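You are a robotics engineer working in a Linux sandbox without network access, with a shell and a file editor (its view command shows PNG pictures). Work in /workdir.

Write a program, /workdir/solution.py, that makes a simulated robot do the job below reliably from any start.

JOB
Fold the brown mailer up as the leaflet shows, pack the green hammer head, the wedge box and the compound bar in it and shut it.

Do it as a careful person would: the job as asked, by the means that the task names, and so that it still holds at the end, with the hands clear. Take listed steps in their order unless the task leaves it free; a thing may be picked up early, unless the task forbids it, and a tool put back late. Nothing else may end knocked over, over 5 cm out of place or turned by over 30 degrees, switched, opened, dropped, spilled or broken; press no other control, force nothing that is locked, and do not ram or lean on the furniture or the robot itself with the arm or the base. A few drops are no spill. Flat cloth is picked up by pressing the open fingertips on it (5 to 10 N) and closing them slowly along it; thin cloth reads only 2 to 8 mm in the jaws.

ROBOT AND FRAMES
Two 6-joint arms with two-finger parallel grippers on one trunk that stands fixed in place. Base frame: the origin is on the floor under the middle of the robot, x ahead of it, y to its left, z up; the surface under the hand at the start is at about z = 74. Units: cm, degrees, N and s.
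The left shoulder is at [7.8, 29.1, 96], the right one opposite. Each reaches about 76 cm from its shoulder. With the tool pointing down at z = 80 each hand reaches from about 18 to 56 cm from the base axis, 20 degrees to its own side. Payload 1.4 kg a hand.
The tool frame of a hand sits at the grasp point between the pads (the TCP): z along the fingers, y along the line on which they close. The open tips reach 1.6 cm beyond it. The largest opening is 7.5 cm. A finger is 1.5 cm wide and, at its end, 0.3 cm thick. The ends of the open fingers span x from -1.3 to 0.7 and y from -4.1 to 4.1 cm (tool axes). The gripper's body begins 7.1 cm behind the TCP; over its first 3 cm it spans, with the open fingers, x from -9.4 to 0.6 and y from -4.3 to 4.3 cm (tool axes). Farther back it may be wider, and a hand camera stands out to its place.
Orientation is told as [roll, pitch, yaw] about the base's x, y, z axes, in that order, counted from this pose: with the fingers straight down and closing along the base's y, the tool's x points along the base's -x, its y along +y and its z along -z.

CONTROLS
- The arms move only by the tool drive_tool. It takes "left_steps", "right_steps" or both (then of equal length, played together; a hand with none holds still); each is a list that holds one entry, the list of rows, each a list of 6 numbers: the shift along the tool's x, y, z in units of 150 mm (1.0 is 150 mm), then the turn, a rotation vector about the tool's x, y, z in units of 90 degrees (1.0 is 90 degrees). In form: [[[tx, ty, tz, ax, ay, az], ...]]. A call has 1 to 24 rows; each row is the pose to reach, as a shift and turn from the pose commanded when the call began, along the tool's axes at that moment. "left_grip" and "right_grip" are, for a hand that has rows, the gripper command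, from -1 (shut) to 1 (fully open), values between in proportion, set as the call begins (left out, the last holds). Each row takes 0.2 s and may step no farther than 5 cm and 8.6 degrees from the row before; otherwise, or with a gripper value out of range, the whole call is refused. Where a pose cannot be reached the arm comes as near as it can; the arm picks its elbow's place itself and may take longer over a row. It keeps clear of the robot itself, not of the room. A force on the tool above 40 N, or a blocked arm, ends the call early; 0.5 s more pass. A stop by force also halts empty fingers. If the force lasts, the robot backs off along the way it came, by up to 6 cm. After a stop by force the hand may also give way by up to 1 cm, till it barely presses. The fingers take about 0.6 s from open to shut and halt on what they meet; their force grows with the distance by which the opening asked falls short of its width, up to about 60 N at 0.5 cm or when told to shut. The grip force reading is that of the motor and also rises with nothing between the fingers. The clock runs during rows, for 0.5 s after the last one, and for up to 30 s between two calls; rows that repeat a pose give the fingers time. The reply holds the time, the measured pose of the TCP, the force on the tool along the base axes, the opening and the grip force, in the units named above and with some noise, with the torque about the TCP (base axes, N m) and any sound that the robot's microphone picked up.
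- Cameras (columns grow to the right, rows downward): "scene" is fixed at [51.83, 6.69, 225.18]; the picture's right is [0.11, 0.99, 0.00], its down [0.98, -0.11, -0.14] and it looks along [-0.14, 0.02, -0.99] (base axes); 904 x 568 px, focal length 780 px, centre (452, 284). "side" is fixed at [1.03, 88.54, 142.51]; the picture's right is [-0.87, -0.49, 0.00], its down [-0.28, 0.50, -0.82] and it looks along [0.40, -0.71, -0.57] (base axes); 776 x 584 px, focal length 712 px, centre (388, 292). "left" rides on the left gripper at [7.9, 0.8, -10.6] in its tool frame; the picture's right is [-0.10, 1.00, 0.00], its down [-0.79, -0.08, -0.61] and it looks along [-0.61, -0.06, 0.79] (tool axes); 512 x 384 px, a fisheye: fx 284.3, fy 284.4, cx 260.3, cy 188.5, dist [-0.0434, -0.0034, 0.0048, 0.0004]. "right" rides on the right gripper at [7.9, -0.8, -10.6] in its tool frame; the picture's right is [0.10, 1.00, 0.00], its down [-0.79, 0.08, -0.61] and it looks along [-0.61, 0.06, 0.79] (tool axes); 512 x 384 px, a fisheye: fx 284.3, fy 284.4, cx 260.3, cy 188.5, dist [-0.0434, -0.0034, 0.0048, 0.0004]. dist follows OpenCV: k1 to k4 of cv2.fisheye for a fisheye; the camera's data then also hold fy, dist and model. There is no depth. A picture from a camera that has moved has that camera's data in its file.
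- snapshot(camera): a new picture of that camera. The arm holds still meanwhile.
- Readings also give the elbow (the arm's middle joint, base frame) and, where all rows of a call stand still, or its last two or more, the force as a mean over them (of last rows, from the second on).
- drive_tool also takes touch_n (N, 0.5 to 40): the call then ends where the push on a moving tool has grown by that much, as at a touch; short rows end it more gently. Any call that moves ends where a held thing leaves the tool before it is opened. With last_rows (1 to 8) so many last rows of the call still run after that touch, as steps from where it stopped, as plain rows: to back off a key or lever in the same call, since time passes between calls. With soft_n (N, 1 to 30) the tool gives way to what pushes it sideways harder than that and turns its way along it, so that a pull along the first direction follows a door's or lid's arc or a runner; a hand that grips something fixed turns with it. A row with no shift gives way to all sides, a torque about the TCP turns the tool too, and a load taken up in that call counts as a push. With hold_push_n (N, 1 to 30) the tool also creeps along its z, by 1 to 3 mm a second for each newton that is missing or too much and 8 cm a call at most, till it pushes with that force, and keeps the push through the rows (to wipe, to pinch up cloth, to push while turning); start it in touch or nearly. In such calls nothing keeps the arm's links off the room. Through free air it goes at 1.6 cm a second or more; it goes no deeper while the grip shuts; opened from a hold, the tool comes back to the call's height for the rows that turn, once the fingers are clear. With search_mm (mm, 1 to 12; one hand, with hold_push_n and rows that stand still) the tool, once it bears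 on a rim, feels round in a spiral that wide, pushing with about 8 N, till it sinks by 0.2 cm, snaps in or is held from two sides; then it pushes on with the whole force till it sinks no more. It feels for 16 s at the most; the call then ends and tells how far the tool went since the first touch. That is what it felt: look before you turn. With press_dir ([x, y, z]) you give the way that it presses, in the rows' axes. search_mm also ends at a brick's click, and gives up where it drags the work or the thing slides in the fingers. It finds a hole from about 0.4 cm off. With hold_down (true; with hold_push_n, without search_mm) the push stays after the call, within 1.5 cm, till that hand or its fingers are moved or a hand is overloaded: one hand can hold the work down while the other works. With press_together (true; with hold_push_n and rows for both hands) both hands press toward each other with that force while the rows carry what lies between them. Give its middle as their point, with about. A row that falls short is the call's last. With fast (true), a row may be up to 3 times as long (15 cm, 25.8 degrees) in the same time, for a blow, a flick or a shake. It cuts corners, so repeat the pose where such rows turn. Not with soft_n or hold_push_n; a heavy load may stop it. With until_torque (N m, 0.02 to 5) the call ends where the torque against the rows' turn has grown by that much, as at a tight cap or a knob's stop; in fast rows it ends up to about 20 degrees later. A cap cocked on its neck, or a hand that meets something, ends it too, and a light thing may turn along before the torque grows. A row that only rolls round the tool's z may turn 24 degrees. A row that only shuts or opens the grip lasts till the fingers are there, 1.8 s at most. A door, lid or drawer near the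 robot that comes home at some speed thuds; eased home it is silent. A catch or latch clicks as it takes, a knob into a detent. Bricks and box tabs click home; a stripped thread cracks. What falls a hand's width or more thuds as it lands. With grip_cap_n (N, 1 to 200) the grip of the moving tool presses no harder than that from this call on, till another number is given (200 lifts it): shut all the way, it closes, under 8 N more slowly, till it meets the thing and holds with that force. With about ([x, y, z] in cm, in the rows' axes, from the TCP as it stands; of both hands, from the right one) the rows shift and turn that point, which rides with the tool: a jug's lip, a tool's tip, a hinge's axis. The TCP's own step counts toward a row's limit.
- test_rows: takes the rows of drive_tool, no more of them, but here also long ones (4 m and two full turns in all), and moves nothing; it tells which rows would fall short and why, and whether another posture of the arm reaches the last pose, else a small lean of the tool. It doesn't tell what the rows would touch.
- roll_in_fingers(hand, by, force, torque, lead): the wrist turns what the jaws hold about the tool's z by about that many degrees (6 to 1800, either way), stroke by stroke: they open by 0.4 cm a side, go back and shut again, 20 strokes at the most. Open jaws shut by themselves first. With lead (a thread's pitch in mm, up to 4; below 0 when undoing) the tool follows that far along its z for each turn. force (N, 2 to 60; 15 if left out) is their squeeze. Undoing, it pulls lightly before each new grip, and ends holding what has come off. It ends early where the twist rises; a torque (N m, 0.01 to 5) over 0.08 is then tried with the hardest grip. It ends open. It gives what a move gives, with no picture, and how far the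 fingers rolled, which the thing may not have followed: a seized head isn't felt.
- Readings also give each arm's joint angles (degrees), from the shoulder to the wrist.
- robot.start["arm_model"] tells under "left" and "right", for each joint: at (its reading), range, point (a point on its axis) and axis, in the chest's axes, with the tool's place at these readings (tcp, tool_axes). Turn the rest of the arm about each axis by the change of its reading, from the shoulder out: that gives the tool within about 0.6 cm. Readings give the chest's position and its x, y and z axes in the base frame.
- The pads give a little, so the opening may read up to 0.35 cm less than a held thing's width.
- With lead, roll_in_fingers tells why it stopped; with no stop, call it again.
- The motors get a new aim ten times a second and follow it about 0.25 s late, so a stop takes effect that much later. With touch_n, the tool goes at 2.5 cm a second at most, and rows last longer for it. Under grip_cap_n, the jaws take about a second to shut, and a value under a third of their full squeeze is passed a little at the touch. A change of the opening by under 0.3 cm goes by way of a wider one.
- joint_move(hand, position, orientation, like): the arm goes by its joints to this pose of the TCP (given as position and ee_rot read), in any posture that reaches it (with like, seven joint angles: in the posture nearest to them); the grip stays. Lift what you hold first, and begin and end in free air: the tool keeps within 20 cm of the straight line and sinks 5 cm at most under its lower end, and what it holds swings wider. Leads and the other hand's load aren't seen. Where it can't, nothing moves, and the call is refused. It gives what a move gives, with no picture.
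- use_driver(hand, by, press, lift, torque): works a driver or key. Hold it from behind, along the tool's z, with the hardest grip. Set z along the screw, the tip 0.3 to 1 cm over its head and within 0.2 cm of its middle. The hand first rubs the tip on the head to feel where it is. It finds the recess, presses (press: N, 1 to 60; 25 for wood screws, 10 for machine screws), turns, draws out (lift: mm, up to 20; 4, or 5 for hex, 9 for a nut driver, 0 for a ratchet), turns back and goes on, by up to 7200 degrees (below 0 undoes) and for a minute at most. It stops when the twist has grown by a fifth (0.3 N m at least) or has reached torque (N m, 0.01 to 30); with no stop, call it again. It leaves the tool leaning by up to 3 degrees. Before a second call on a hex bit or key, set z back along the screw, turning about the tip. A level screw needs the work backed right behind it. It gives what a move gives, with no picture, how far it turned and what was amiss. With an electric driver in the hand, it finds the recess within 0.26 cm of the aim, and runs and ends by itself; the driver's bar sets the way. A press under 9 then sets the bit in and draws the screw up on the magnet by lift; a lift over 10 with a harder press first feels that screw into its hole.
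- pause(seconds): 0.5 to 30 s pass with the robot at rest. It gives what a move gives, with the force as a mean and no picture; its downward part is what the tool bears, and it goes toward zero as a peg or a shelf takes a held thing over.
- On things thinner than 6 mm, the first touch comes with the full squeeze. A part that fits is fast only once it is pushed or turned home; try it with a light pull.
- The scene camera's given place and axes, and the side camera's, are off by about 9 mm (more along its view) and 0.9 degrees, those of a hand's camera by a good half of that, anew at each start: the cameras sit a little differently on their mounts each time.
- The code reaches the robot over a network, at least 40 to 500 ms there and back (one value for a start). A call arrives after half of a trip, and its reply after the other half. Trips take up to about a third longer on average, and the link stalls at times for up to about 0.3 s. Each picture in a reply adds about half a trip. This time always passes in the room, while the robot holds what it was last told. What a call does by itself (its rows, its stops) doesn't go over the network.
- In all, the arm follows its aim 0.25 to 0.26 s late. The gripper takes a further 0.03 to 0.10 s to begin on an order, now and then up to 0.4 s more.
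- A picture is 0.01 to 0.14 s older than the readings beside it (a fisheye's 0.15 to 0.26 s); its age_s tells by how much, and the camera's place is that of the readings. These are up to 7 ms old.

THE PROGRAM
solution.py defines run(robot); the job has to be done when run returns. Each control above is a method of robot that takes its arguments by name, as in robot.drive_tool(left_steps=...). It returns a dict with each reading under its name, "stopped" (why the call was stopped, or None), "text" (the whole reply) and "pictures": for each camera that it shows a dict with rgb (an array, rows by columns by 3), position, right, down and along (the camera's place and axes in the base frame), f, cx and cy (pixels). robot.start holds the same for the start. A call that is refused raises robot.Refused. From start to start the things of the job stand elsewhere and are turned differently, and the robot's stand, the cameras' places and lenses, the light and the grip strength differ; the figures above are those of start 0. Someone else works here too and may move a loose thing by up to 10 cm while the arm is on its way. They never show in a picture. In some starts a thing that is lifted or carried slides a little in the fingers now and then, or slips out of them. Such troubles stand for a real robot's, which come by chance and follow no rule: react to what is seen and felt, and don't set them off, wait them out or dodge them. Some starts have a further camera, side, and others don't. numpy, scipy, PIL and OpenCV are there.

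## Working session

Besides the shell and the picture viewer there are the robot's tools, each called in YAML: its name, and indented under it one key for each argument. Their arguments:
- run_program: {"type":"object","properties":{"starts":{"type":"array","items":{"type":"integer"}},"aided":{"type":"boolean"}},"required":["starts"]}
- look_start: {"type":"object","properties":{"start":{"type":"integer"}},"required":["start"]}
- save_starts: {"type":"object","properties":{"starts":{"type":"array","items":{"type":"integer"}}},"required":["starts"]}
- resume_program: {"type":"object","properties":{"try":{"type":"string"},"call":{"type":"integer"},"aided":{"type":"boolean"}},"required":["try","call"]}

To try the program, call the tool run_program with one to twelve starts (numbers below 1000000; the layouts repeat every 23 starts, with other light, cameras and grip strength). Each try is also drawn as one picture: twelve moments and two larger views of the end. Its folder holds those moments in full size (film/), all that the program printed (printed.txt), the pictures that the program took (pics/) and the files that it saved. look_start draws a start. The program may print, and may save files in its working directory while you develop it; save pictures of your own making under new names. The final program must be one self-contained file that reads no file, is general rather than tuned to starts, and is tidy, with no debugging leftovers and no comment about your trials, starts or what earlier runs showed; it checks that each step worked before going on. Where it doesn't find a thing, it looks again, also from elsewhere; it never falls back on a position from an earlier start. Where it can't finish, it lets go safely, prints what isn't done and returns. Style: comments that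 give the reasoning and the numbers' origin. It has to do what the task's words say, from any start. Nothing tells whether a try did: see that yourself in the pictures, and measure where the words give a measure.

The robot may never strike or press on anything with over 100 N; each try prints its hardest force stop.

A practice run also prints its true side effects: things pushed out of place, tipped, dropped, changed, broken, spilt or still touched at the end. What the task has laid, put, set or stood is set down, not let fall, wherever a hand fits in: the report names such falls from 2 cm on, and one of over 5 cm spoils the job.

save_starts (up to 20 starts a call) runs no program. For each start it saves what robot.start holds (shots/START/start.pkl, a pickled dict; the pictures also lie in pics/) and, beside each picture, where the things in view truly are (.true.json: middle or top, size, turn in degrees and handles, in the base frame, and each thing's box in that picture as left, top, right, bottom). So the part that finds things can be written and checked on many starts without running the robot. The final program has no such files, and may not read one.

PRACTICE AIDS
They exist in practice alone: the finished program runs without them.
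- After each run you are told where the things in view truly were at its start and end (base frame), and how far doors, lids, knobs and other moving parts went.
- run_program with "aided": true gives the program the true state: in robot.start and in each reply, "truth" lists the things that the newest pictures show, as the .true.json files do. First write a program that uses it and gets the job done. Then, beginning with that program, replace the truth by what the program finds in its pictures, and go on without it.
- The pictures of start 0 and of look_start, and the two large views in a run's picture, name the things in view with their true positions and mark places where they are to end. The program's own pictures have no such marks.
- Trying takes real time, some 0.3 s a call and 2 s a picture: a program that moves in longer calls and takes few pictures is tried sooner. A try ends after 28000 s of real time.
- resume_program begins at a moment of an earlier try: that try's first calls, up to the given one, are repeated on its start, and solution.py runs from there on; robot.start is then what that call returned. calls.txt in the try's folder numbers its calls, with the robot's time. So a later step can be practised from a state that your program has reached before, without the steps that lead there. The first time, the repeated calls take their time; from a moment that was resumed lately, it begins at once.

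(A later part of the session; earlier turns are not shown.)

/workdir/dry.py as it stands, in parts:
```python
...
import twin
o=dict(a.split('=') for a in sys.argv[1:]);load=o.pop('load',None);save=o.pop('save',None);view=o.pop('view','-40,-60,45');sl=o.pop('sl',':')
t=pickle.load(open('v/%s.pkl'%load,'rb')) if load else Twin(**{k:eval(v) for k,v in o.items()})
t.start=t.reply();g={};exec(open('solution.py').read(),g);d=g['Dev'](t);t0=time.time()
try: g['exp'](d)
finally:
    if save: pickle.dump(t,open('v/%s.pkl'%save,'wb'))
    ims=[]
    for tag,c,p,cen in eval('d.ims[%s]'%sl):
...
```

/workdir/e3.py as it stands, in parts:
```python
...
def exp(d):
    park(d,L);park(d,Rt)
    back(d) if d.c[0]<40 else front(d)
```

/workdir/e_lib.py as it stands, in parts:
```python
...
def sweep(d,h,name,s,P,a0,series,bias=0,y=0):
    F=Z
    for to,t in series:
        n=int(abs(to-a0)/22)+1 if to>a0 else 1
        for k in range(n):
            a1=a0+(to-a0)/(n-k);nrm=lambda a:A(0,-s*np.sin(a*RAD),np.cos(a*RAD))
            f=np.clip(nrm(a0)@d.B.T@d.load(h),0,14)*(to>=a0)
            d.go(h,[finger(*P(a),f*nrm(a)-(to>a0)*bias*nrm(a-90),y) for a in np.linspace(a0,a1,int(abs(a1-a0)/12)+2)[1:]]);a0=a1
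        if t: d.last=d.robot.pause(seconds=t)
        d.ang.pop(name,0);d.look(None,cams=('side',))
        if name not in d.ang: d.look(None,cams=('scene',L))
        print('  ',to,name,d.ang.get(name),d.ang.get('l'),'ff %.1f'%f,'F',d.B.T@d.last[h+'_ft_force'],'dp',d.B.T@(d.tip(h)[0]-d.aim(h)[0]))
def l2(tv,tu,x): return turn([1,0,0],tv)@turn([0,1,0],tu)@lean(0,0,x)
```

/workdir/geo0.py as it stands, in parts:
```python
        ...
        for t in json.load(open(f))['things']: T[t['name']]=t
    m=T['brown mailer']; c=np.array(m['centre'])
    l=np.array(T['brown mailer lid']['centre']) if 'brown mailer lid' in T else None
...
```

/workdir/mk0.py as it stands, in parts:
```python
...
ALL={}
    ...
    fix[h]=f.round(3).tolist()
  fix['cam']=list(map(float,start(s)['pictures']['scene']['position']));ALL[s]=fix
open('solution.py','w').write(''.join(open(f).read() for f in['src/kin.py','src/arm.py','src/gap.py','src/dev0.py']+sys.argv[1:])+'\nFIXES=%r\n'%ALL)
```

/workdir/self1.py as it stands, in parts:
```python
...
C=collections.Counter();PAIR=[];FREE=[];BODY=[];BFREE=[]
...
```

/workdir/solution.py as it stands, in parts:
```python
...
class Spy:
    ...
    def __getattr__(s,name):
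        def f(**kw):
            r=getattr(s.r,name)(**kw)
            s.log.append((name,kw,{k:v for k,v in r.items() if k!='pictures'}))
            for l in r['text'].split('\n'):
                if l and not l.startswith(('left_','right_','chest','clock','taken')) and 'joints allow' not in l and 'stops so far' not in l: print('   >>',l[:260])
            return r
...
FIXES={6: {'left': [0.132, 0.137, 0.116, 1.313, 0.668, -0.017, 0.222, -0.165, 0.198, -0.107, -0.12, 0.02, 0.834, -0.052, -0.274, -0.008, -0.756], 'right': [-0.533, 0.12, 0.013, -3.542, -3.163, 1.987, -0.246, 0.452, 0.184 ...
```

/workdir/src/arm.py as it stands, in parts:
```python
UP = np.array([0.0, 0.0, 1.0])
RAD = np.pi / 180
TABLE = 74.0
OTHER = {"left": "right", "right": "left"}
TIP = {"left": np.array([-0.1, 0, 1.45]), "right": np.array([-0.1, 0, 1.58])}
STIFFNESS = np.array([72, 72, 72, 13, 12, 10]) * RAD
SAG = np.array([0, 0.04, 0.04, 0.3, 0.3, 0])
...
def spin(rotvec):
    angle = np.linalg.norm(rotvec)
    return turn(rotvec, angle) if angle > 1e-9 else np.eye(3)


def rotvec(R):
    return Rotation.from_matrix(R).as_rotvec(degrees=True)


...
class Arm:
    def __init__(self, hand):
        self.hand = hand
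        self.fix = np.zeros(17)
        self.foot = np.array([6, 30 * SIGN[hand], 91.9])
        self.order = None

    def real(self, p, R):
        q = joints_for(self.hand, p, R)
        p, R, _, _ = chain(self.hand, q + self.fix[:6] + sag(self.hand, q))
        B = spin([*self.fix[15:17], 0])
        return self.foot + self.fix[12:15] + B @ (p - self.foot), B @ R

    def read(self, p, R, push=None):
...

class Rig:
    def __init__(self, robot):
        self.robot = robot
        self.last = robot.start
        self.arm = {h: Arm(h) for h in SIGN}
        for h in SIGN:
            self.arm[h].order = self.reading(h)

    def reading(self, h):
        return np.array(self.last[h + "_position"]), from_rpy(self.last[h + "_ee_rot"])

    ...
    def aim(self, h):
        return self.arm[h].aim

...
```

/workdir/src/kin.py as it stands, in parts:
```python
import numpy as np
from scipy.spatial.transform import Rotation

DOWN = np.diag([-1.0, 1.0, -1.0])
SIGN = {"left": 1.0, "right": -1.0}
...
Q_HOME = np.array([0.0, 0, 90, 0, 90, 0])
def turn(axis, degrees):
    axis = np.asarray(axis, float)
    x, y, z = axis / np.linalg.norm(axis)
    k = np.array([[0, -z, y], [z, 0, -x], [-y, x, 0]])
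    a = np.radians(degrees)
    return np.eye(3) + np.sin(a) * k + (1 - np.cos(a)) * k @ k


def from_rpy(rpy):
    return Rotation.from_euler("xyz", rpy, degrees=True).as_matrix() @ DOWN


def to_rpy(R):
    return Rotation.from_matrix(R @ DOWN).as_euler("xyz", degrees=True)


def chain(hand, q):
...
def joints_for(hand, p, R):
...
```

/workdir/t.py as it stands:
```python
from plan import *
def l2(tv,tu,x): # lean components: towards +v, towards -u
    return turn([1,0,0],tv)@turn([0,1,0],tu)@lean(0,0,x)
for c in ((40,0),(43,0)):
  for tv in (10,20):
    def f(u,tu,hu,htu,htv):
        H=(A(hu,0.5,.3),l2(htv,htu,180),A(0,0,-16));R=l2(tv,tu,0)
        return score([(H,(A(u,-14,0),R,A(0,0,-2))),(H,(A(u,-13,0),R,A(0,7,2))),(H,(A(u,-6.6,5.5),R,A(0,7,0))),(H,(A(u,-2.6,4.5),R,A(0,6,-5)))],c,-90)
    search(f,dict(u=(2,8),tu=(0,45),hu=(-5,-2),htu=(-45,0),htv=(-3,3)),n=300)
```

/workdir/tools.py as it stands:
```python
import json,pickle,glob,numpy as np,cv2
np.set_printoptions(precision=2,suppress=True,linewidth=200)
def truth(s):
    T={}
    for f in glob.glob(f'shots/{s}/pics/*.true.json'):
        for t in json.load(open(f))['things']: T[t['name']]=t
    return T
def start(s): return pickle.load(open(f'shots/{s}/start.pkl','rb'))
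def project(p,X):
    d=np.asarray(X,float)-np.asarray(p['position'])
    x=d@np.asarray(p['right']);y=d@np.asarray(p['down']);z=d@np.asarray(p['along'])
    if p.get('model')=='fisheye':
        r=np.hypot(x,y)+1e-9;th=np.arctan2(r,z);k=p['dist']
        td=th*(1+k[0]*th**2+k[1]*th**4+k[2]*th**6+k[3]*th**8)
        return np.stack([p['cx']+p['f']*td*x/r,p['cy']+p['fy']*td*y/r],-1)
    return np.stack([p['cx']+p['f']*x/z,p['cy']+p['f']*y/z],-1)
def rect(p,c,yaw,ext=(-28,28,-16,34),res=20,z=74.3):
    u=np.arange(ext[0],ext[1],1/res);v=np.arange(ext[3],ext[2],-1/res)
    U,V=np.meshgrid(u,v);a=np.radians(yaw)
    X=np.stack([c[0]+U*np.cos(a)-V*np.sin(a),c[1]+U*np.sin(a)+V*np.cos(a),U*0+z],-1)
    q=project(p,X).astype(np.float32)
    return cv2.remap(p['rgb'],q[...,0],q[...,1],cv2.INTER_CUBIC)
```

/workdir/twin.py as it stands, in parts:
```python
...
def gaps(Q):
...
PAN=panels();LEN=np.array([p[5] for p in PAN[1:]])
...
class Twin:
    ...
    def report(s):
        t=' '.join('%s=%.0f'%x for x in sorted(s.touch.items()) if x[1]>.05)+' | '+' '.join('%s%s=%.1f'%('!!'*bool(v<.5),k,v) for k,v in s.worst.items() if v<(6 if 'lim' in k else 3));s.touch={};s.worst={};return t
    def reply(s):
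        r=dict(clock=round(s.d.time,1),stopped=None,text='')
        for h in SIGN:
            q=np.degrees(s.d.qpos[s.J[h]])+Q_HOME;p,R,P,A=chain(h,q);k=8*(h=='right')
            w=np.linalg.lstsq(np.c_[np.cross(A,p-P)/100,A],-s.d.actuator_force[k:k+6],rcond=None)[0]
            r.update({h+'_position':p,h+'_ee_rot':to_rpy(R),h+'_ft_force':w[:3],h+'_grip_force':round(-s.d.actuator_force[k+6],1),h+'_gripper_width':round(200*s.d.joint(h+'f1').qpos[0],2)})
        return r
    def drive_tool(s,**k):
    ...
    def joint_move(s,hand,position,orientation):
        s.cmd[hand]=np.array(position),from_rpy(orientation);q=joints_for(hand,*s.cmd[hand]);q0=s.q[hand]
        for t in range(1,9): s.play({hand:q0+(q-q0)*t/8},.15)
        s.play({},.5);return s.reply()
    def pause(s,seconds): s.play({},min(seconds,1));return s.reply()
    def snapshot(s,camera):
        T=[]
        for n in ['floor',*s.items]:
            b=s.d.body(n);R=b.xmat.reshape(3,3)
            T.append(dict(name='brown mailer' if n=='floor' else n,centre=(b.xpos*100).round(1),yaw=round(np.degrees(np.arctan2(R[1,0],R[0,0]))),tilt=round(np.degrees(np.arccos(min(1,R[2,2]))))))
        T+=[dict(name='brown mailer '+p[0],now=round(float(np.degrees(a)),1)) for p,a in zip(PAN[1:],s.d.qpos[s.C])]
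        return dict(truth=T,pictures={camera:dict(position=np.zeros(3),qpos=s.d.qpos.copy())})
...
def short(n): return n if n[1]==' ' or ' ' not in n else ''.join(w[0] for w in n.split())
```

View /workdir/runs/022_start6/film.png

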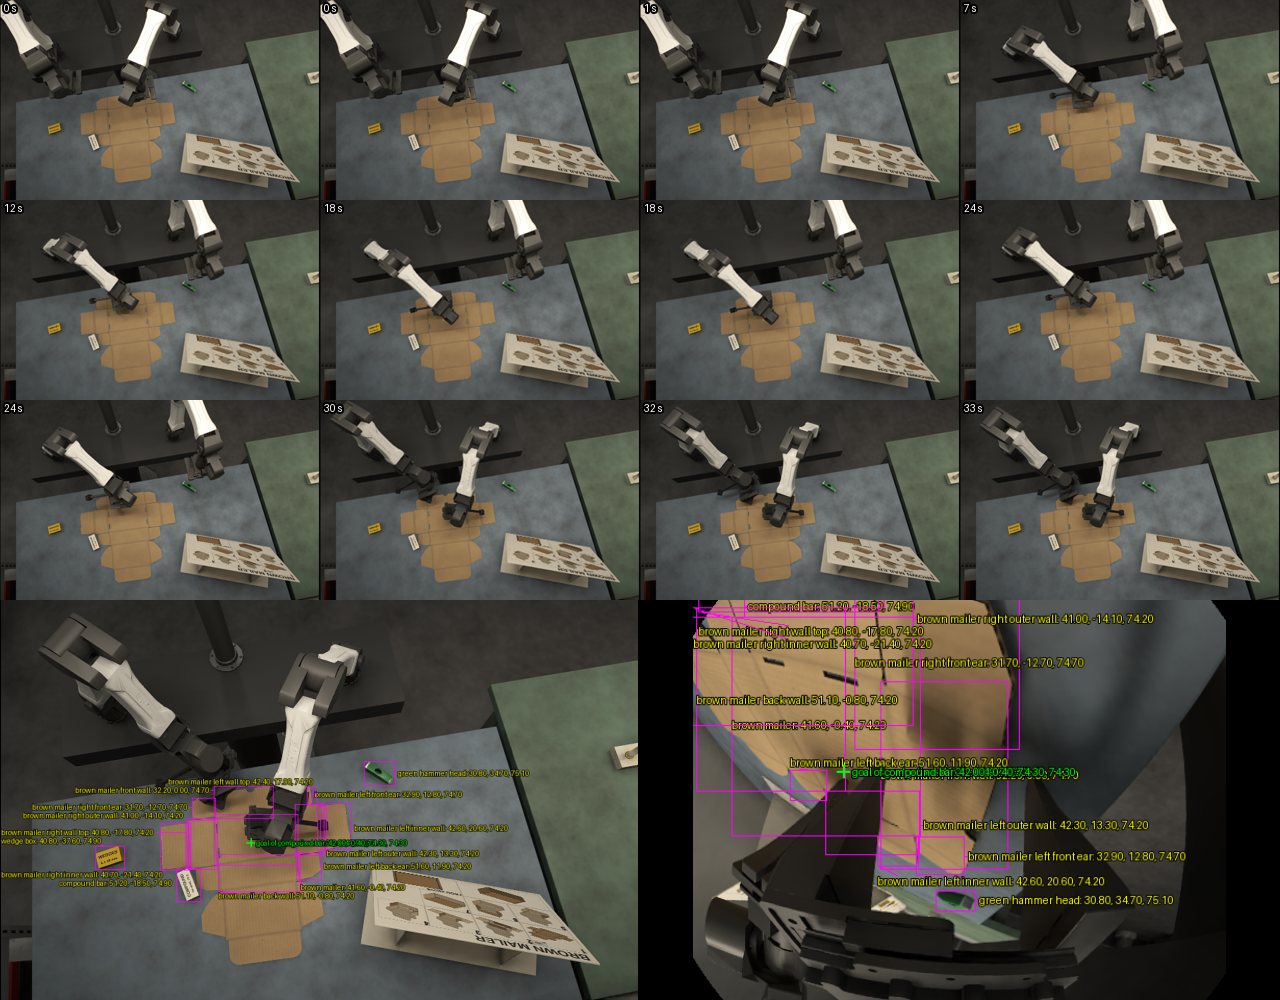

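View /workdir/runs/022_start18/film.png

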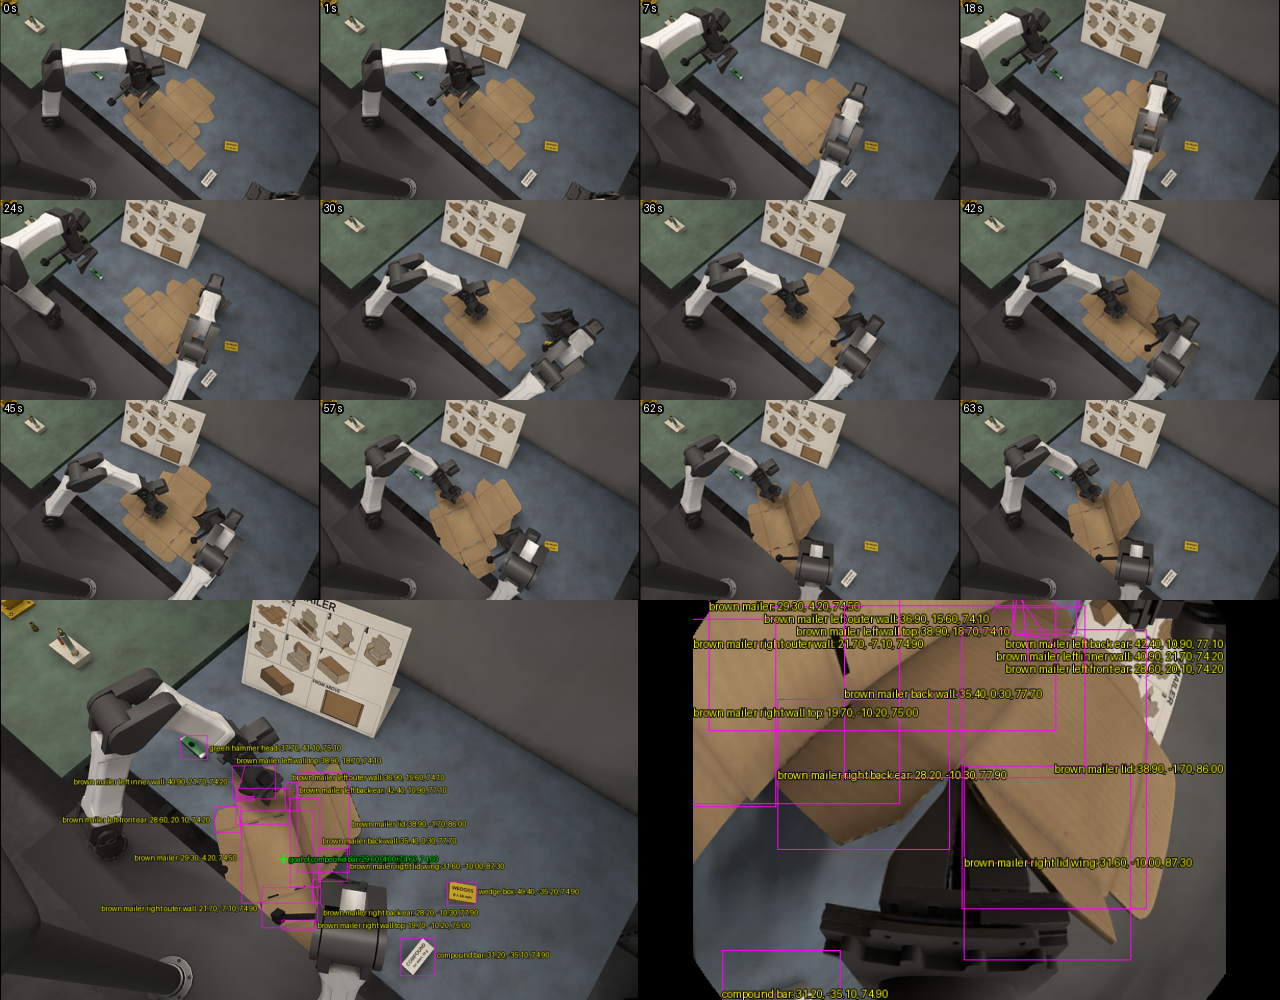

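```bash
cd /workdir && mkdir -p old && cp -r src old/src1 && mv e1.py e2.py e3.py e_front.py e_lib.py self1.py self2.py gapl.py geo0.py stiff.py t.py old/ && python3 - <<'E'
s=open('src/arm.py').read()
s=s[:s.index('class Rig:')]+'''Way = namedtuple("Way", "place axes wrench step", defaults=(np.zeros(6), 2.5))


class Stopped(Exception):
    pass


class Rig:
    def __init__(self, robot):
        self.robot = robot
        self.last = robot.start
        self.arm = {h: Arm(h) for h in SIGN}
        self.order, self.aim = {}, {}
        for h in SIGN:
            self.forget(h)

    def forget(self, h):
        self.order[h] = self.reading(h)
        self.aim[h] = Way(*self.tip(h))

    def reading(self, h):
        return np.array(self.last[h + "_position"]), from_rpy(self.last[h + "_ee_rot"])

    def opening(self, h):
        return self.last[h + "_gripper_width"]

    def tip(self, h):
        p, R = self.arm[h].real(*self.reading(h))
        return p + R @ TIP[h], R

    def load(self, h):
        q = joints_for(h, *self.reading(h))
        p, R, P, A = chain(h, q)
        J = np.cross(A, p + R @ TIP[h] - P) / 100
        torque = (joints_for(h, *self.order[h]) - q) * STIFFNESS - A @ self.aim[h].wrench[3:] / 100
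        return np.linalg.lstsq(J / STIFFNESS[:, None] ** 0.5, torque / STIFFNESS ** 0.5, rcond=None)[0]

    def jump(self, h, way):
        p, R = self.arm[h].read(way.place - way.axes @ TIP[h], way.axes)
        self.last = self.robot.joint_move(hand=h, position=p.tolist(), orientation=to_rpy(R).tolist())
        self.order[h] = p, R
        self.aim[h] = Way(way.place, way.axes)

    def move(self, paths, width=None, rest=0, **options):
        paths = {h: [self.aim[h], *path] for h, path in paths.items()}
        poses = {h: [] for h in paths}
        for k in range(1, max(map(len, paths.values()))):
            legs = {h: (path[min(k - 1, len(path) - 1)], path[min(k, len(path) - 1)]) for h, path in paths.items()}
            n = max(max(norm(b.place - a.place) / b.step,
                        norm(rotvec(b.axes @ a.axes.T)) / 7.5 + norm((b.wrench - a.wrench) / [6, 6, 6, 30, 30, 30]))
                    for a, b in legs.values())
            n = max(1, int(np.ceil(n - 0.05)))
            for h, (a, b) in legs.items():
                w = rotvec(b.axes @ a.axes.T)
                for t in np.arange(1, n + 1) / n:
                    R = spin(w * t) @ a.axes
                    poses[h].append(self.arm[h].read(a.place + t * (b.place - a.place) - R @ TIP[h], R,
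                                                     a.wrench + t * (b.wrench - a.wrench)))
        for h in poses:
            self.aim[h] = paths[h][-1]
            poses[h] += [poses[h][-1] if poses[h] else self.order[h]] * rest
        for first in range(0, max(map(len, poses.values())), 24):
            call = dict(options)
            for h in poses:
                p0, R0 = self.order[h]
                part = poses[h][first:first + 24]
                call[h + "_steps"] = [[np.r_[R0.T @ (p - p0) / 15, rotvec(R0.T @ R) / 90].tolist() for p, R in part]]
                if width is not None:
                    call[h + "_grip"] = width / 3.75 - 1
            self.last = self.robot.drive_tool(**call)
            for h in poses:
                self.order[h] = poses[h][:first + 24][-1]
            if self.last["stopped"] or "out of reach" in self.last["text"]:
                for h in poses:
                    self.forget(h)
                raise Stopped(self.last["stopped"] or "out of reach")
'''
s=s.replace("        self.order = None\n","")
open('src/arm.py','w').write(s)
k=open('src/kin.py').read().replace("import numpy as np\n","from collections import namedtuple\n\nimport cv2\nimport numpy as np\nfrom numpy.linalg import norm\n",1)
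open('src/kin.py','w').write(k)
E
cat > src/fold.py <<'E'


U, V = np.eye(3)[:2]
ZERO = np.zeros(3)


def vec(*parts):
    return np.array(parts, float)


def sin(degrees):
    return np.sin(degrees * RAD)


def cos(degrees):
    return np.cos(degrees * RAD)


def stages(first, last, step):
    return np.linspace(first, last, int(abs(last - first) / step + 0.99) + 1)[1:]


def grip(side=0, front=0, camera=-90, swing=0):
    return turn(UP, -swing) @ turn(U, front) @ turn(V, side) @ turn(UP, camera - 180) @ DOWN


class Folder(Rig):
    def frame(self, h):
        return turn(UP, self.yaw) * [-SIGN[h], 1, 1]

    def way(self, h, place, axes, force=ZERO, step=2.5, finger=0):
        B = self.frame(h)
        arm, force = B @ axes[:, 1] * finger, B @ force
        return Way(self.centre + B @ place - arm, B @ axes * [1, -SIGN[h], 1], np.r_[force, np.cross(arm, force)], step)

    def go(self, h, *ways, **options):
        self.move({h: [self.way(h, *w) for w in ways]}, **options)

    def fly(self, h, *way):
        self.jump(h, self.way(h, *way))

    def lag(self, h):
        return self.frame(h).T @ (self.aim[h].place - self.tip(h)[0])

    def park(self, h):
        self.jump(h, Way(vec(28, 36 * SIGN[h], 96), DOWN))

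    def insist(self, h, most, within=0.2, tries=3):
        for _ in range(tries):
            if norm(self.lag(h)) < within:
                break
            force = self.load(h)
            force *= min(1, most / norm(force))
            self.move({h: [self.aim[h]._replace(wrench=np.r_[force, self.aim[h].wrench[3:]])]})
        return norm(self.lag(h))

    def hold(self, h, u, v, axes, force=18, height=0.3):
        p = vec(u, v, height)
        self.go(h, (p + 1.5 * UP, axes), (p + 0.8 * UP, axes), width=0)
        p = p + self.lag(h) * [1, 1, 0]
        self.go(h, (p, axes, ZERO, 0.4), (p, axes, -2 * UP), (p, axes, -force * UP))

    def lift(self, h, by=8):
        p, R = self.aim[h][:2]
        self.move({h: [Way(p, R), Way(p + by * UP, R)]})

    def nip(self, h, crease, out, depth, camera, to, pitch=0, squeeze=10, press=18):
        axis = np.cross(out, UP)
        upright = grip(camera=camera)
        upright = turn(upright[:, 1], pitch) @ upright
        inner = -np.sign(upright[:, 1] @ out)
        root = vec(*crease, 0.28) - 0.4 * out

        def at(angle, force=0, share=1.05, z=0, step=2.5):
            R = turn(axis, angle - 2.2) @ upright
            finger = inner * width * (share - 0.5)
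            return root + shift + z * UP - inner * R[:, 1] * width * (1 - share), R, -force * UP, step, finger

        width, shift = min(7.5, depth + 0.9), ZERO
        self.fly(h, *at(0, z=6))
        self.go(h, at(0, z=1.5), at(0, z=0.8), width=width, grip_cap_n=200)
        shift = self.lag(h) * [1, 1, 0]
        self.go(h, at(0, step=0.4), at(0, press, 0.77))
        self.go(h, *[at(0, press, s) for s in (0.8, 0.82, 0.85, 0.9)], width=depth - 1.3, grip_cap_n=10)
        width = self.opening(h)
        self.go(h, *[at(a, press) for a in (1, 2, 3, 4, 6, 9)])
        angle = 9
        if self.opening(h) > depth - 0.7:
            angle = to
            self.go(h, at(9, press), *[at(a, press) for a in stages(9, to, 2)], width=depth - 1.3, grip_cap_n=squeeze)
        held = self.opening(h) > depth - 0.8
        self.note("nip", h)
        width = min(7.5, depth + 0.9)
        self.go(h, at(angle, press), at(angle / 2 + 4, press * 0.7, 1), at(8, 6, 1), at(8), at(8, z=5), width=width, grip_cap_n=200)
        return held

    def prebend(self):
        self.nip("right", (5, -6.15), -V, 6.7, 0, 33, squeeze=17)
        self.see("front nip")
        self.nip("right", (9.2, 20), U, 5.8, -90, 33, pitch=-24)
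        self.see("wing nip")
        for h in SIGN:
            self.park(OTHER[h])
            self.nip(h, (17.7, 0), U, 6.55, -90, 33)
            self.see("side nip")
        self.park("right")

    def back_wall(self, to=130):
        def at(angle, force=3.4, u=7):
            R = grip(60, swing=np.interp(angle, [10, 50, 90, 130], [15, 3, 0, 5]))
            along, normal = vec(0, cos(angle), sin(angle)), vec(0, -sin(angle), cos(angle))
            behind = np.interp(angle, [0, 20, 90], [0, 1.2, 0.6])
            return vec(u, 6.15, 0.14) + 13.5 * along - behind * normal, R, force * normal - force * U * max(0, cos(angle)) * 0.8, 1.5

        R = at(0)[1]
        self.fly("right", (18, 20, 8), R)
        steep = grip(40, 10, 90)
        self.fly("left", (3, 1, 6), steep)
        self.hold("left", 3, 1, steep)
        self.go("right", ((16.7, 20, 1.5), R), ((16.5, 20, 0.2), R, ZERO, 0.5), width=0)
        self.go("right", ((13.5, 20, 0.2), R, ZERO, 1), at(5, 1, 11), at(14, 2.5, 8.5), at(24), at(36))
        self.see("hooked")
        self.go("right", *[at(a) for a in stages(36, 85, 10)])
        self.note("up", "right")
        self.go("right", at(70, 2), at(55, 0.5), at(42, 0))
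        flat = grip(48, 18, 90)
        self.lift("left", 2)
        self.hold("left", 7, -3.5, flat)
        self.go("right", at(55, 1), at(70, 2), *[at(a) for a in stages(70, to, 10)])
        self.note("over", "right")
        self.insist("right", 7)
        self.note("over", "right")
        self.go("right", at(to - 15, 2), at(to - 30, 0.5), at(to - 48, 0), at(to - 48, 0, 18))
        self.see("back wall")

    def front_wall(self, to=130):
        R = grip(25, 22, 0)
        finger = -3.5 * np.sign(R[1, 1])

        def at(angle, force):
            r = np.interp(angle, [60, 90], [6.7, 5.6])
            drop = np.interp(angle, [60, 90, 130], [1, 0, -0.2])
            return (7, -6.15 - r * cos(angle), 0.14 + r * sin(angle) - drop), R, force, 1.5, finger

        def push(angle, force=7.5):
            return at(angle, force * vec(0, sin(angle), cos(angle)) + force * 0.3 * max(0, cos(angle)) * V)

        holder = grip(35, 5, 0)
        self.lift("left", 3)
        self.hold("left", 3, 1, holder)
        self.fly("right", (9, -14, 7), R, ZERO, 2.5, finger)
        self.go("right", ((7, -14, 1.5), R, ZERO, 2.5, finger), width=7)
        self.go("right", ((7, -14, 0.3), R, ZERO, 0.4, finger), ((7, -13.8, 0.2), R, -2 * UP, 1, finger), ((7, -12.7, 0.2), R, vec(0, 4, -2), 0.6, finger))
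        self.note("down", "right")
        self.go("right", *[at(a, vec(0, f, g)) for a, f, g in ((10, 7, -1), (15, 8, 2), (22, 8, 4), (30, 8, 5), (38, 8, 4.5), (45, 8, 4))])
        self.note("hooked", "right")
        self.go("right", *[push(a) for a in stages(45, 90, 10)])
        self.note("up", "right")
        self.go("right", *[push(a) for a in stages(90, to, 10)])
        self.note("over", "right")
        self.insist("right", 13)
        self.note("over", "right")
        self.go("right", push(to - 15, 4), push(to - 30, 1), push(to - 50, 0))
        self.lift("right", 4)
        self.see("front wall")
E
cat > src/dev1.py <<'E'


import pickle
np.set_printoptions(precision=1,suppress=True,linewidth=200)
class Dev(Folder):
    def __init__(s,robot):
        super().__init__(robot);s.ang={};s.ims=[]
        s.twin=not isinstance(robot,Spy)
        if s.twin: SAG[:]=0;TIP['left'][2]=TIP['right'][2]=1.55
        c=robot.snapshot(camera='scene')['pictures']['scene']['position']
        s.n=min(FIXES,key=lambda n:np.linalg.norm(np.array(FIXES[n]['cam'])-c))
        for h in SIGN: s.arm[h].fix=np.array(FIXES[s.n][h])*(not s.twin);s.forget(h)
        s.shown={};s.truth(None,('scene','side'))
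    def truth(s,tag,cams,pose=True):
        for c in cams:
            r=s.robot.snapshot(camera=c)
            if tag and (c!='scene') and not(s.twin and c!='side'): s.ims.append((tag,c,r['pictures'][c],s.centre))
            for t in r['truth']:
                if t['name']=='brown mailer':
                    s.now=(*t['centre'][:2],t['yaw'],t['tilt'])
                    if pose: s.centre=np.array([*t['centre'][:2],TABLE]);s.yaw=t['yaw']
                elif 'now' in t: s.ang[''.join(w[0] for w in t['name'].split()[2:])]=t['now']
        ch={k:v for k,v in s.ang.items() if abs(v-s.shown.get(k,0))>1.5}
        if tag: s.shown.update(ch)
        return 't%.0f (%g %g %g %g) '%(s.last['clock'],*s.now)+' '.join('%s=%.0f'%x for x in sorted(ch.items()))+('\n        '+s.robot.report() if s.twin else '')
    def see(s,tag): print(tag.upper(),s.truth(tag,('scene','side')))
    def note(s,tag,h):
        B=s.frame(h).T
        print(' ',tag,'lag',s.lag(h),'ff',B@s.aim[h].wrench[:3],'F',-B@s.last[h+'_ft_force'],'w',s.opening(h),s.truth(tag,('side',h),False))
    def save(s): pickle.dump(s.ims,open('ims.pkl','wb'))
class Spy:
    def __init__(s,robot): s.r=robot;s.start=robot.start if 'left_position' in robot.start else robot.pause(seconds=.5);s.Refused=robot.Refused;s.log=[]
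    def __getattr__(s,name):
        def f(**kw):
            r=getattr(s.r,name)(**kw)
            s.log.append((name,kw,{k:v for k,v in r.items() if k!='pictures'}))
            for l in r['text'].split('\n'):
                if l and not l.startswith(('left_','right_','chest','clock','taken')) and 'joints allow' not in l and 'stops so far' not in l: print('   >>',l[:200])
            return r
        return f
def run(robot):
    spy=Spy(robot);d=Dev(spy)
    try: exp(d)
    except Exception as e:
        import traceback;print('FAIL',repr(e)[:100],[(f.name,f.lineno) for f in traceback.extract_tb(e.__traceback__)][2:]);d.see('fail')
    finally: d.save();pickle.dump(spy.log,open('log.pkl','wb'))
E
python3 - <<'E'
s=open('/workdir/mk0.py').read()
s=s[:s.index("open('solution.py'")]+'''open('solution.py','w').write(''.join(open('src/%s.py'%f).read() for f in'kin arm gap fold dev1'.split())+'\\nFIXES=%r\\nL,R="left","right"\\ndef exp(d):\\n    %s\\n'%(ALL,sys.argv[1]))\n'''
open('/workdir/mk0.py','w').write(s)
s=open('/workdir/dry.py').read()
s=s.replace("sl=o.pop('sl',':')","sl=o.pop('sl',':');st=o.pop('set','')")
s=s.replace("t.start=t.reply()","""for k,v in (x.split(':') for x in st.split(',') if x):
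    i=[short(p[0]) if ' ' in p[0] else p[0][0] for p in PAN[1:]].index(k);t.d.qpos[t.C[i]]=t.m.qpos_spring[t.C[i]]=np.radians(float(v));t.top[i]=min(float(v)*2.5+8,float(v)+40)
t.start=t.reply()""")
s=s.replace("try: g['exp'](d)\n","try: g['exp'](d)\nexcept Exception as e:\n    import traceback;print('FAIL',repr(e)[:150],[(f.name,f.lineno) for f in traceback.extract_tb(e.__traceback__)][2:]);d.see('fail')\n")
open('/workdir/dry.py','w').write(s)
E
python3 mk0.py "d.back_wall();d.front_wall()" && python3 dry.py c=40,0 set=fw:9.5,rlw:12,riw:12,liw:12
```

```text
FAIL ValueError('LIMIT left [40.9  4.  81.2] [  28.   26.  131.   -7.   60. -147.]') [('back_wall', 356), ('fly', 278), ('jump', 172), ('read', 130)]
FAIL t2 (40 -0 -90 0) fw=9 liw=12 riw=12 rlw=12
         | 
real 0 s
```

```bash
cd /workdir && cat > fit.py <<'E'
"""Static clearance checks on the stand-in."""
from twin import *
import twin
G={};exec(''.join(open('src/%s.py'%f).read() for f in 'kin arm gap fold'.split()),G);G['SAG'][:]=0
for k in 'grip vec sin cos U V UP ZERO OTHER stages'.split(): globals()[k]=G[k]
TW=Twin(c=(40,0));NAMES=[short(p[0]) if ' ' in p[0] else p[0][0] for p in PAN[1:]]
J=G['Folder'](TW);J.centre=vec(40,0,74);J.yaw=-90
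M,D=TW.m,mujoco.MjData(TW.m)
HG={h:[i for i in range(M.ngeom) if M.geom(i).name.startswith(h[0].upper()+' ')] for h in SIGN}
PG={n:M.geom(p[0]).id for n,p in zip(['floor']+NAMES,PAN)}
def place(c=(40,0),yaw=-90): J.centre=vec(*c,74);J.yaw=yaw
def q_of(h,w,ff=True):
    w=J.way(h,*w)
    p=w.place-w.axes@G['TIP'][h];q=joints_for(h,p,w.axes)
    if q is None or not ff: return q
    _,_,P,A=chain(h,q);return q+(np.cross(A,w.place-P)@w.wrench[:3]+A@w.wrench[3:])/100/G['STIFFNESS']
PARK={h:joints_for(h,vec(28,36*SIGN[h],96),DOWN) for h in SIGN}
def state(ways,ang={},touch={}):
    "ways: hand->way args. touch: hand->panels which the fingertips may touch"
    Q={h:q_of(h,ways[h]) if h in ways else PARK[h] for h in SIGN}
    if any(q is None for q in Q.values()): return {'reach':-20}
    out={k:v*(.3 if 'lim' in k else 1) for k,v in gaps(Q).items()}
    D.qpos[:7]=[*(J.centre/100+[0,0,.0014]),cos(J.yaw/2),0,0,sin(J.yaw/2)]
    D.qpos[TW.C]=np.radians([ang.get(n,0) for n in NAMES])
    for h in ways:
        D.qpos[TW.J[h]]=np.radians(q_of(h,ways[h],False)-Q_HOME)
        for t in(1,-1): D.joint(h+'f%d'%t).qpos=abs(ways[h][4])/100 if len(ways[h])>4 else 0
    mujoco.mj_kinematics(M,D)
    for h in ways:
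        for g in HG[h]:
            gn=M.geom(g).name.rstrip('+-')
            for n,p in PG.items():
                if gn[2] =='f' and (n in touch.get(h,'').split() or n=='floor'): continue
                x=mujoco.mj_geomDistance(M,D,g,p,.06,None)*100
                if x<5.9: k=gn+':'+n;out[k]=min(out.get(k,9),x+1)
    return out
def worst(S):
    W={}
    for s in S:
        for k,v in s.items(): W[k]=min(W.get(k,99),v)
    return W
def show(W,n=6): return ' '.join('%s=%.1f'%k for k in sorted(W.items(),key=lambda x:x[1])[:n])
def search(f,n=500,seed=0,**bounds):
    sc=lambda x:-np.log(np.exp(-2*np.clip(list(worst(f(*x)).values()),-30,30)).sum())
    rng=np.random.default_rng(seed);lo,hi=np.array(list(bounds.values()),float).T;X=rng.uniform(lo,hi,(n//3,len(lo)));S=[sc(x) for x in X]
    x=X[np.argmax(S)];s=max(S)
    for i in range(2*n//3):
        y=np.clip(x+rng.normal(size=len(lo))*(hi-lo)*rng.choice([.02,.06,.15]),lo,hi);t=sc(y)
        if t>s:x,s=y,t
    print(' '.join('%s=%.3g'%k for k in zip(bounds,x)),'->',show(worst(f(*x))))
L,R='left','right'
E
cat > t.py <<'E'
from fit import *
for cam in((-180,-120),(-120,-60),(-60,10),(10,70)):
  search(lambda u,v,s,f,c:[state({L:((u,v,.3),grip(s,f,c),-18*UP)},dict(bw=a,fw=10,liw=12,l=6)) for a in(90,110,132)],u=(4,9),v=(-4,-3),s=(0,55),f=(0,45),c=cam)
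  search(lambda u,v,s,f,c:[state({L:((u,v,.3),grip(s,f,c),-18*UP)},dict(bw=92,fw=a,liw=12,l=0)) for a in(90,132)],u=(2,6),v=(-1,2),s=(0,45),f=(0,45),c=cam)
E
python3 t.py
```

```text
Traceback (most recent call last):
  File "/workdir/t.py", line 3, in <module>
    search(lambda u,v,s,f,c:[state({L:((u,v,.3),grip(s,f,c),-18*UP)},dict(bw=a,fw=10,liw=12,l=6)) for a in(90,110,132)],u=(4,9),v=(-4,-3),s=(0,55),f=(0,45),c=cam)
    ~~~~~~^^^^^^^^^^^^^^^^^^^^^^^^^^^^^^^^^^^^^^^^^^^^^^^^^^^^^^^^^^^^^^^^^^^^^^^^^^^^^^^^^^^^^^^^^^^^^^^^^^^^^^^^^^^^^^^^^^^^^^^^^^^^^^^^^^^^^^^^^^^^^^^^^^^^^^^^
TypeError: search() got multiple values for argument 'f'
```

```bash
cd /workdir && sed -i 's/def search(f,n=500/def search(f,\/,n=500/' fit.py && time python3 t.py
```

```text
u=7.12 v=-3.51 s=24 f=38.4 c=-172 -> L plate:llw=1.7 L f1:low=1.8 bodyl=1.9 L f0:low=2.0 L plate:l=2.4 L plate:lfe=2.4
u=3.44 v=1.23 s=0.964 f=17.7 c=-170 -> L f2:fw=0.4 L arm10:tf=1.1 L arm10:l=1.2 liml=1.5 L plate:fw=1.6 L f1:fw=2.3
u=8.82 v=-4 s=53.6 f=28.2 c=-120 -> L plate:llw=0.8 L f0:low=1.4 L f1:low=1.5 L plate:liw=1.7 L plate:lwt=2.0 L f2:low=2.1
u=2 v=2 s=0 f=33.9 c=-91.4 -> L f2:fw=0.6 L f3:l=1.1 L f2:l=1.1 L plate:l=1.5 L f3:fw=1.8 L f2:bw=2.8
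u=5.7 v=-3.44 s=20.8 f=39.7 c=-2.59 -> L arm10:tf=-0.0 L arm11:tf=0.7 bodyl=0.8 L arm9:tf=1.2 L plate:tf=1.2 L plate:l=1.4
u=5.16 v=2 s=2.83 f=17.7 c=4.19 -> L f2:fw=1.1 L plate:fw=1.7 L arm10:tf=2.0 L f3:fw=2.1 L arm10:l=2.1 L f1:fw=3.0
u=5.43 v=-3.2 s=50.6 f=31.7 c=18.9 -> L plate:llw=1.4 bodyl=1.4 L plate:lfe=1.8 L plate:l=2.2 L plate:tf=2.2 L cam:liw=2.3
u=3.23 v=1.46 s=7.79 f=14.7 c=10 -> L f2:fw=1.1 L plate:fw=1.9 L arm10:tf=2.1 L f1:fw=2.1 L f3:fw=2.2 L arm10:l=2.3
real	0m16.276s
user	0m16.264s
sys	0m0.036s
```

```bash
cd /workdir && cat > t.py <<'E'
from fit import *
for w in(0,3.3):
  search(lambda u,v,s:[state({L:((u,v,.3),grip(s,0,0),-18*UP,1,w)},dict(bw=a,fw=90,liw=12,l=6),{L:'low lwt'}) for a in(90,110,132)]+[{'u':18-u}],n=200,u=(11,16),v=(-2,0),s=(0,55))
  search(lambda u,v,s:[state({L:((u,v,.3),grip(s,0,0),-18*UP,1,w)},dict(bw=a,fw=90,liw=12,l=0)) for a in(90,100)],n=200,u=(0,5),v=(-1,1),s=(0,55))
for a in(50,65,80,95,110,130):
  for sw in(0,-15,-30):
    al,n=vec(0,cos(a),sin(a)),vec(0,-sin(a),cos(a))
    print(a,sw,show(state({R:(vec(3,6.15,0)+14.5*al-.6*n,grip(55,swing=sw),3*n),L:((15,0,.3),grip(40,0,0),-18*UP)},dict(bw=a,fw=90,rlw=15),{L:'low lwt liw'}),4))
E
python3 t.py
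```

```text
u=15.2 v=-1.31 s=55 -> L f1:liw=1.8 L f0:liw=1.9 L f2:llw=2.0 L f3:llw=2.4 L f2:liw=2.4 u=2.8
u=5 v=-1 s=46 -> L arm10:llw=-0.3 L arm11:llw=0.8 L plate:l=1.1 L arm10:l=1.1 L arm9:llw=1.3 L cam:liw=1.4
u=15.2 v=0 s=54.8 -> L f1:lbe=1.3 L f0:lbe=1.3 L f2:lbe=1.8 L f1:liw=1.8 L f0:liw=1.9 L f2:llw=2.3
u=5 v=-1 s=55 -> L plate:llw=-1.9 L plate:l=-1.5 L plate:lbe=-0.7 L cam:liw=-0.6 L motor:llw=-0.5 L arm10:llw=-0.3
50 0 reach=-20.0
50 -15 reach=-20.0
50 -30 reach=-20.0
65 0 R f2:l=-1.0 R f2:tf=-0.5 R f1:l=-0.4 R f3:rlw=-0.2
65 -15 reach=-20.0
65 -30 reach=-20.0
80 0 R f2:tf=-0.3 R f3:tf=-0.2 R plate:tf=-0.0 R f2:l=0.0
80 -15 reach=-20.0
80 -30 reach=-20.0
95 0 R f0:l=0.9 R f1:l=0.9 R f2:l=0.9 R f2:rlw=0.9
95 -15 R f0:l=0.9 R f1:l=1.0 R f3:tf=1.0 L plate:llw=1.4
95 -30 reach=-20.0
110 0 L plate:llw=-0.6 L f3:llw=0.0 R f0:l=0.8 R f1:l=1.1
110 -15 L plate:llw=-0.6 L f3:llw=0.0 R f0:l=0.9 R f3:l=1.0
110 -30 limr=-1.0 L plate:llw=-0.6 L f3:llw=0.0 R f0:l=1.0
130 0 L plate:llw=0.2 L f2:llw=0.8 R f0:l=0.8 L f3:llw=1.0
130 -15 L plate:llw=0.2 L f2:llw=0.8 R f0:l=0.9 R f1:l=1.0
130 -30 L plate:llw=0.2 L f2:llw=0.8 R f0:l=0.9 R f3:l=1.0
```

```bash
cd /workdir && cat > t.py <<'E'
from fit import *
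for c,yaw in(((38,-3),-90),((38,-5),-110),((38,-8),-130)):
  place(c,yaw);print('==',c,yaw)
  for cam in((-200,-130),(-40,70)):
    search(lambda u,v,s,f,c:[state({L:((u,v,.3),grip(s,f,c),-18*UP)},dict(bw=a,fw=90,liw=12,l=6),{L:'low lwt liw'}) for a in(90,105,118,132)]+[{'u':18-u,'s':(57-s)/5}],n=300,u=(11,16),v=(-2,0),s=(0,55),f=(0,30),c=cam)
    search(lambda u,v,s,f,c:[state({L:((u,v,.3),grip(s,f,c),-18*UP)},dict(bw=a,fw=90,liw=12,l=0)) for a in(90,100)],n=300,u=(0,5),v=(-1,1),s=(0,50),f=(0,30),c=cam)
  for r in(10,14):
   for a in(30,50,70,95,130):
    al,n=vec(0,cos(a),sin(a)),vec(0,-sin(a),cos(a))
    print(r,a,[sw for sw in(30,20,10,0,-10,-20,-30) if min(v for k,v in state({R:(vec(6,6.15,0)+r*al-.6*n,grip(55,swing=sw),44/r*n)}).items() if ':' not in k)>2],end='; ')
   print()
E
python3 t.py; python3 - <<'E'
from tools import *
import numpy as np
for s in range(23):
    T=truth(s)
    L=[t for t in (T.values() if isinstance(T,dict) else T) if 'leaf' in t['name']]
    print(s,[(t.get('centre',t.get('top')),t.get('size'),t.get('yaw')) for t in L],end=' | ')
E
```

```text
== (38, -3) -90
u=15.2 v=-0.429 s=33.6 f=8.43 c=-148 -> u=2.8 L plate:liw=3.4 L cam:llw=3.6 bodyl=4.0 L f1:lbe=4.0 L f2:lbe=4.0
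u=4.4 v=-0.189 s=0 f=22.8 c=-162 -> L plate:fw=1.2 L f3:fw=1.3 L arm10:tf=1.4 L plate:lfe=1.5 L arm10:l=1.8 L f2:fw=1.8
u=15.9 v=-1.5 s=46.6 f=0.47 c=38.7 -> s=2.1 u=2.1 L f3:llw=2.2 L plate:llw=2.5 L f2:lfe=2.6 L f1:lfe=2.8
u=0.146 v=-0.401 s=6.22 f=16 c=5.5 -> L plate:fw=1.5 L f3:fw=1.8 L arm10:tf=2.2 L f2:fw=2.5 L arm10:l=2.5 L arm10:rlw=3.0
10 30 [30, 20, 10, 0]; 10 50 [30, 20, 10, 0, -10]; 10 70 [30, 20, 10, 0, -10]; 10 95 [30, 20, 10, 0, -10, -20]; 10 130 [30, 20, 10, 0, -10, -20, -30]; 
14 30 [30, 20, 10]; 14 50 [30, 20, 10, 0]; 14 70 [30, 20, 10, 0, -10]; 14 95 [30, 20, 10, 0, -10]; 14 130 [30, 20, 10, 0, -10, -20, -30]; 
== (38, -5) -110
u=14.9 v=-1.61 s=33.6 f=0 c=-150 -> u=3.1 L plate:liw=3.4 L cam:llw=3.7 bodyl=4.1 bodyr=4.2 L stalk:llw=4.2
u=0.193 v=-0.474 s=0 f=21.4 c=-178 -> L arm10:tf=1.3 L plate:fw=1.3 L f3:fw=1.3 L arm10:l=1.6 L plate:lfe=1.7 L f2:fw=1.7
u=16 v=-0.738 s=48.1 f=30 c=-40 -> s=1.8 u=2.0 L f3:llw=2.4 L f2:llw=2.4 L plate:llw=2.4 bodyl=3.5
u=0.0605 v=0.397 s=7.34 f=23.2 c=0.849 -> L plate:fw=0.7 L arm10:tf=1.8 L f3:fw=1.8 L arm10:l=2.4 L f2:fw=2.5 L plate:rfe=3.3
10 30 [30, 20, 10, 0, -10, -20]; 10 50 [30, 20, 10, 0, -10, -20, -30]; 10 70 [30, 20, 10, 0, -10, -20, -30]; 10 95 [30, 20, 10, 0, -10, -20, -30]; 10 130 [20, 10, 0, -10, -20, -30]; 
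14 30 [30, 20, 10, 0, -10, -20]; 14 50 [30, 20, 10, 0, -10, -20]; 14 70 [30, 20, 10, 0, -10, -20, -30]; 14 95 [30, 20, 10, 0, -10, -20, -30]; 14 130 [10, 0, -10, -20, -30]; 
== (38, -8) -130
u=14.9 v=-1.02 s=34.5 f=7.59 c=-148 -> u=3.1 L plate:liw=3.2 L plate:llw=3.9 L cam:llw=3.9 bodyl=4.1 bodyr=4.2
u=4.7 v=-0.464 s=32.1 f=0 c=-180 -> L plate:llw=1.4 L plate:l=1.6 L arm10:llw=1.8 L f1:low=2.0 L plate:bw=2.0 L f2:low=2.0
u=16 v=-2 s=48.7 f=16.6 c=-40 -> s=1.7 u=2.0 L plate:llw=2.2 L f2:llw=2.5 L f3:llw=2.6 L plate:liw=3.6
u=0.00228 v=0.0266 s=7.99 f=26.3 c=-4.59 -> L plate:fw=0.7 L f3:fw=1.1 L f2:fw=1.8 L arm10:tf=1.9 L arm10:l=2.6 L plate:rfe=3.2
10 30 [30, 20, 10, 0, -10, -20, -30]; 10 50 [30, 20, 10, 0, -10, -20, -30]; 10 70 [30, 20, 10, 0, -10, -20, -30]; 10 95 [30, 20, 10, 0, -10, -20, -30]; 10 130 [-20, -30]; 
14 30 [30, 20, 10, 0, -10, -20, -30]; 14 50 [30, 20, 10, 0, -10, -20, -30]; 14 70 [30, 20, 10, 0, -10, -20, -30]; 14 95 [30, 20, 10, 0, -10, -20, -30]; 14 130 [-20, -30]; 
0 [] | 1 [] | 2 [] | 3 [] | 4 [] | 5 [] | 6 [] | 7 [] | 8 [] | 9 [] | 10 [] | 11 [] | 12 [] | 13 [] | 14 [] | 15 [] | 16 [] | 17 [] | 18 [] | 19 [] | 20 [] | 21 [] | 22 [] | 
```

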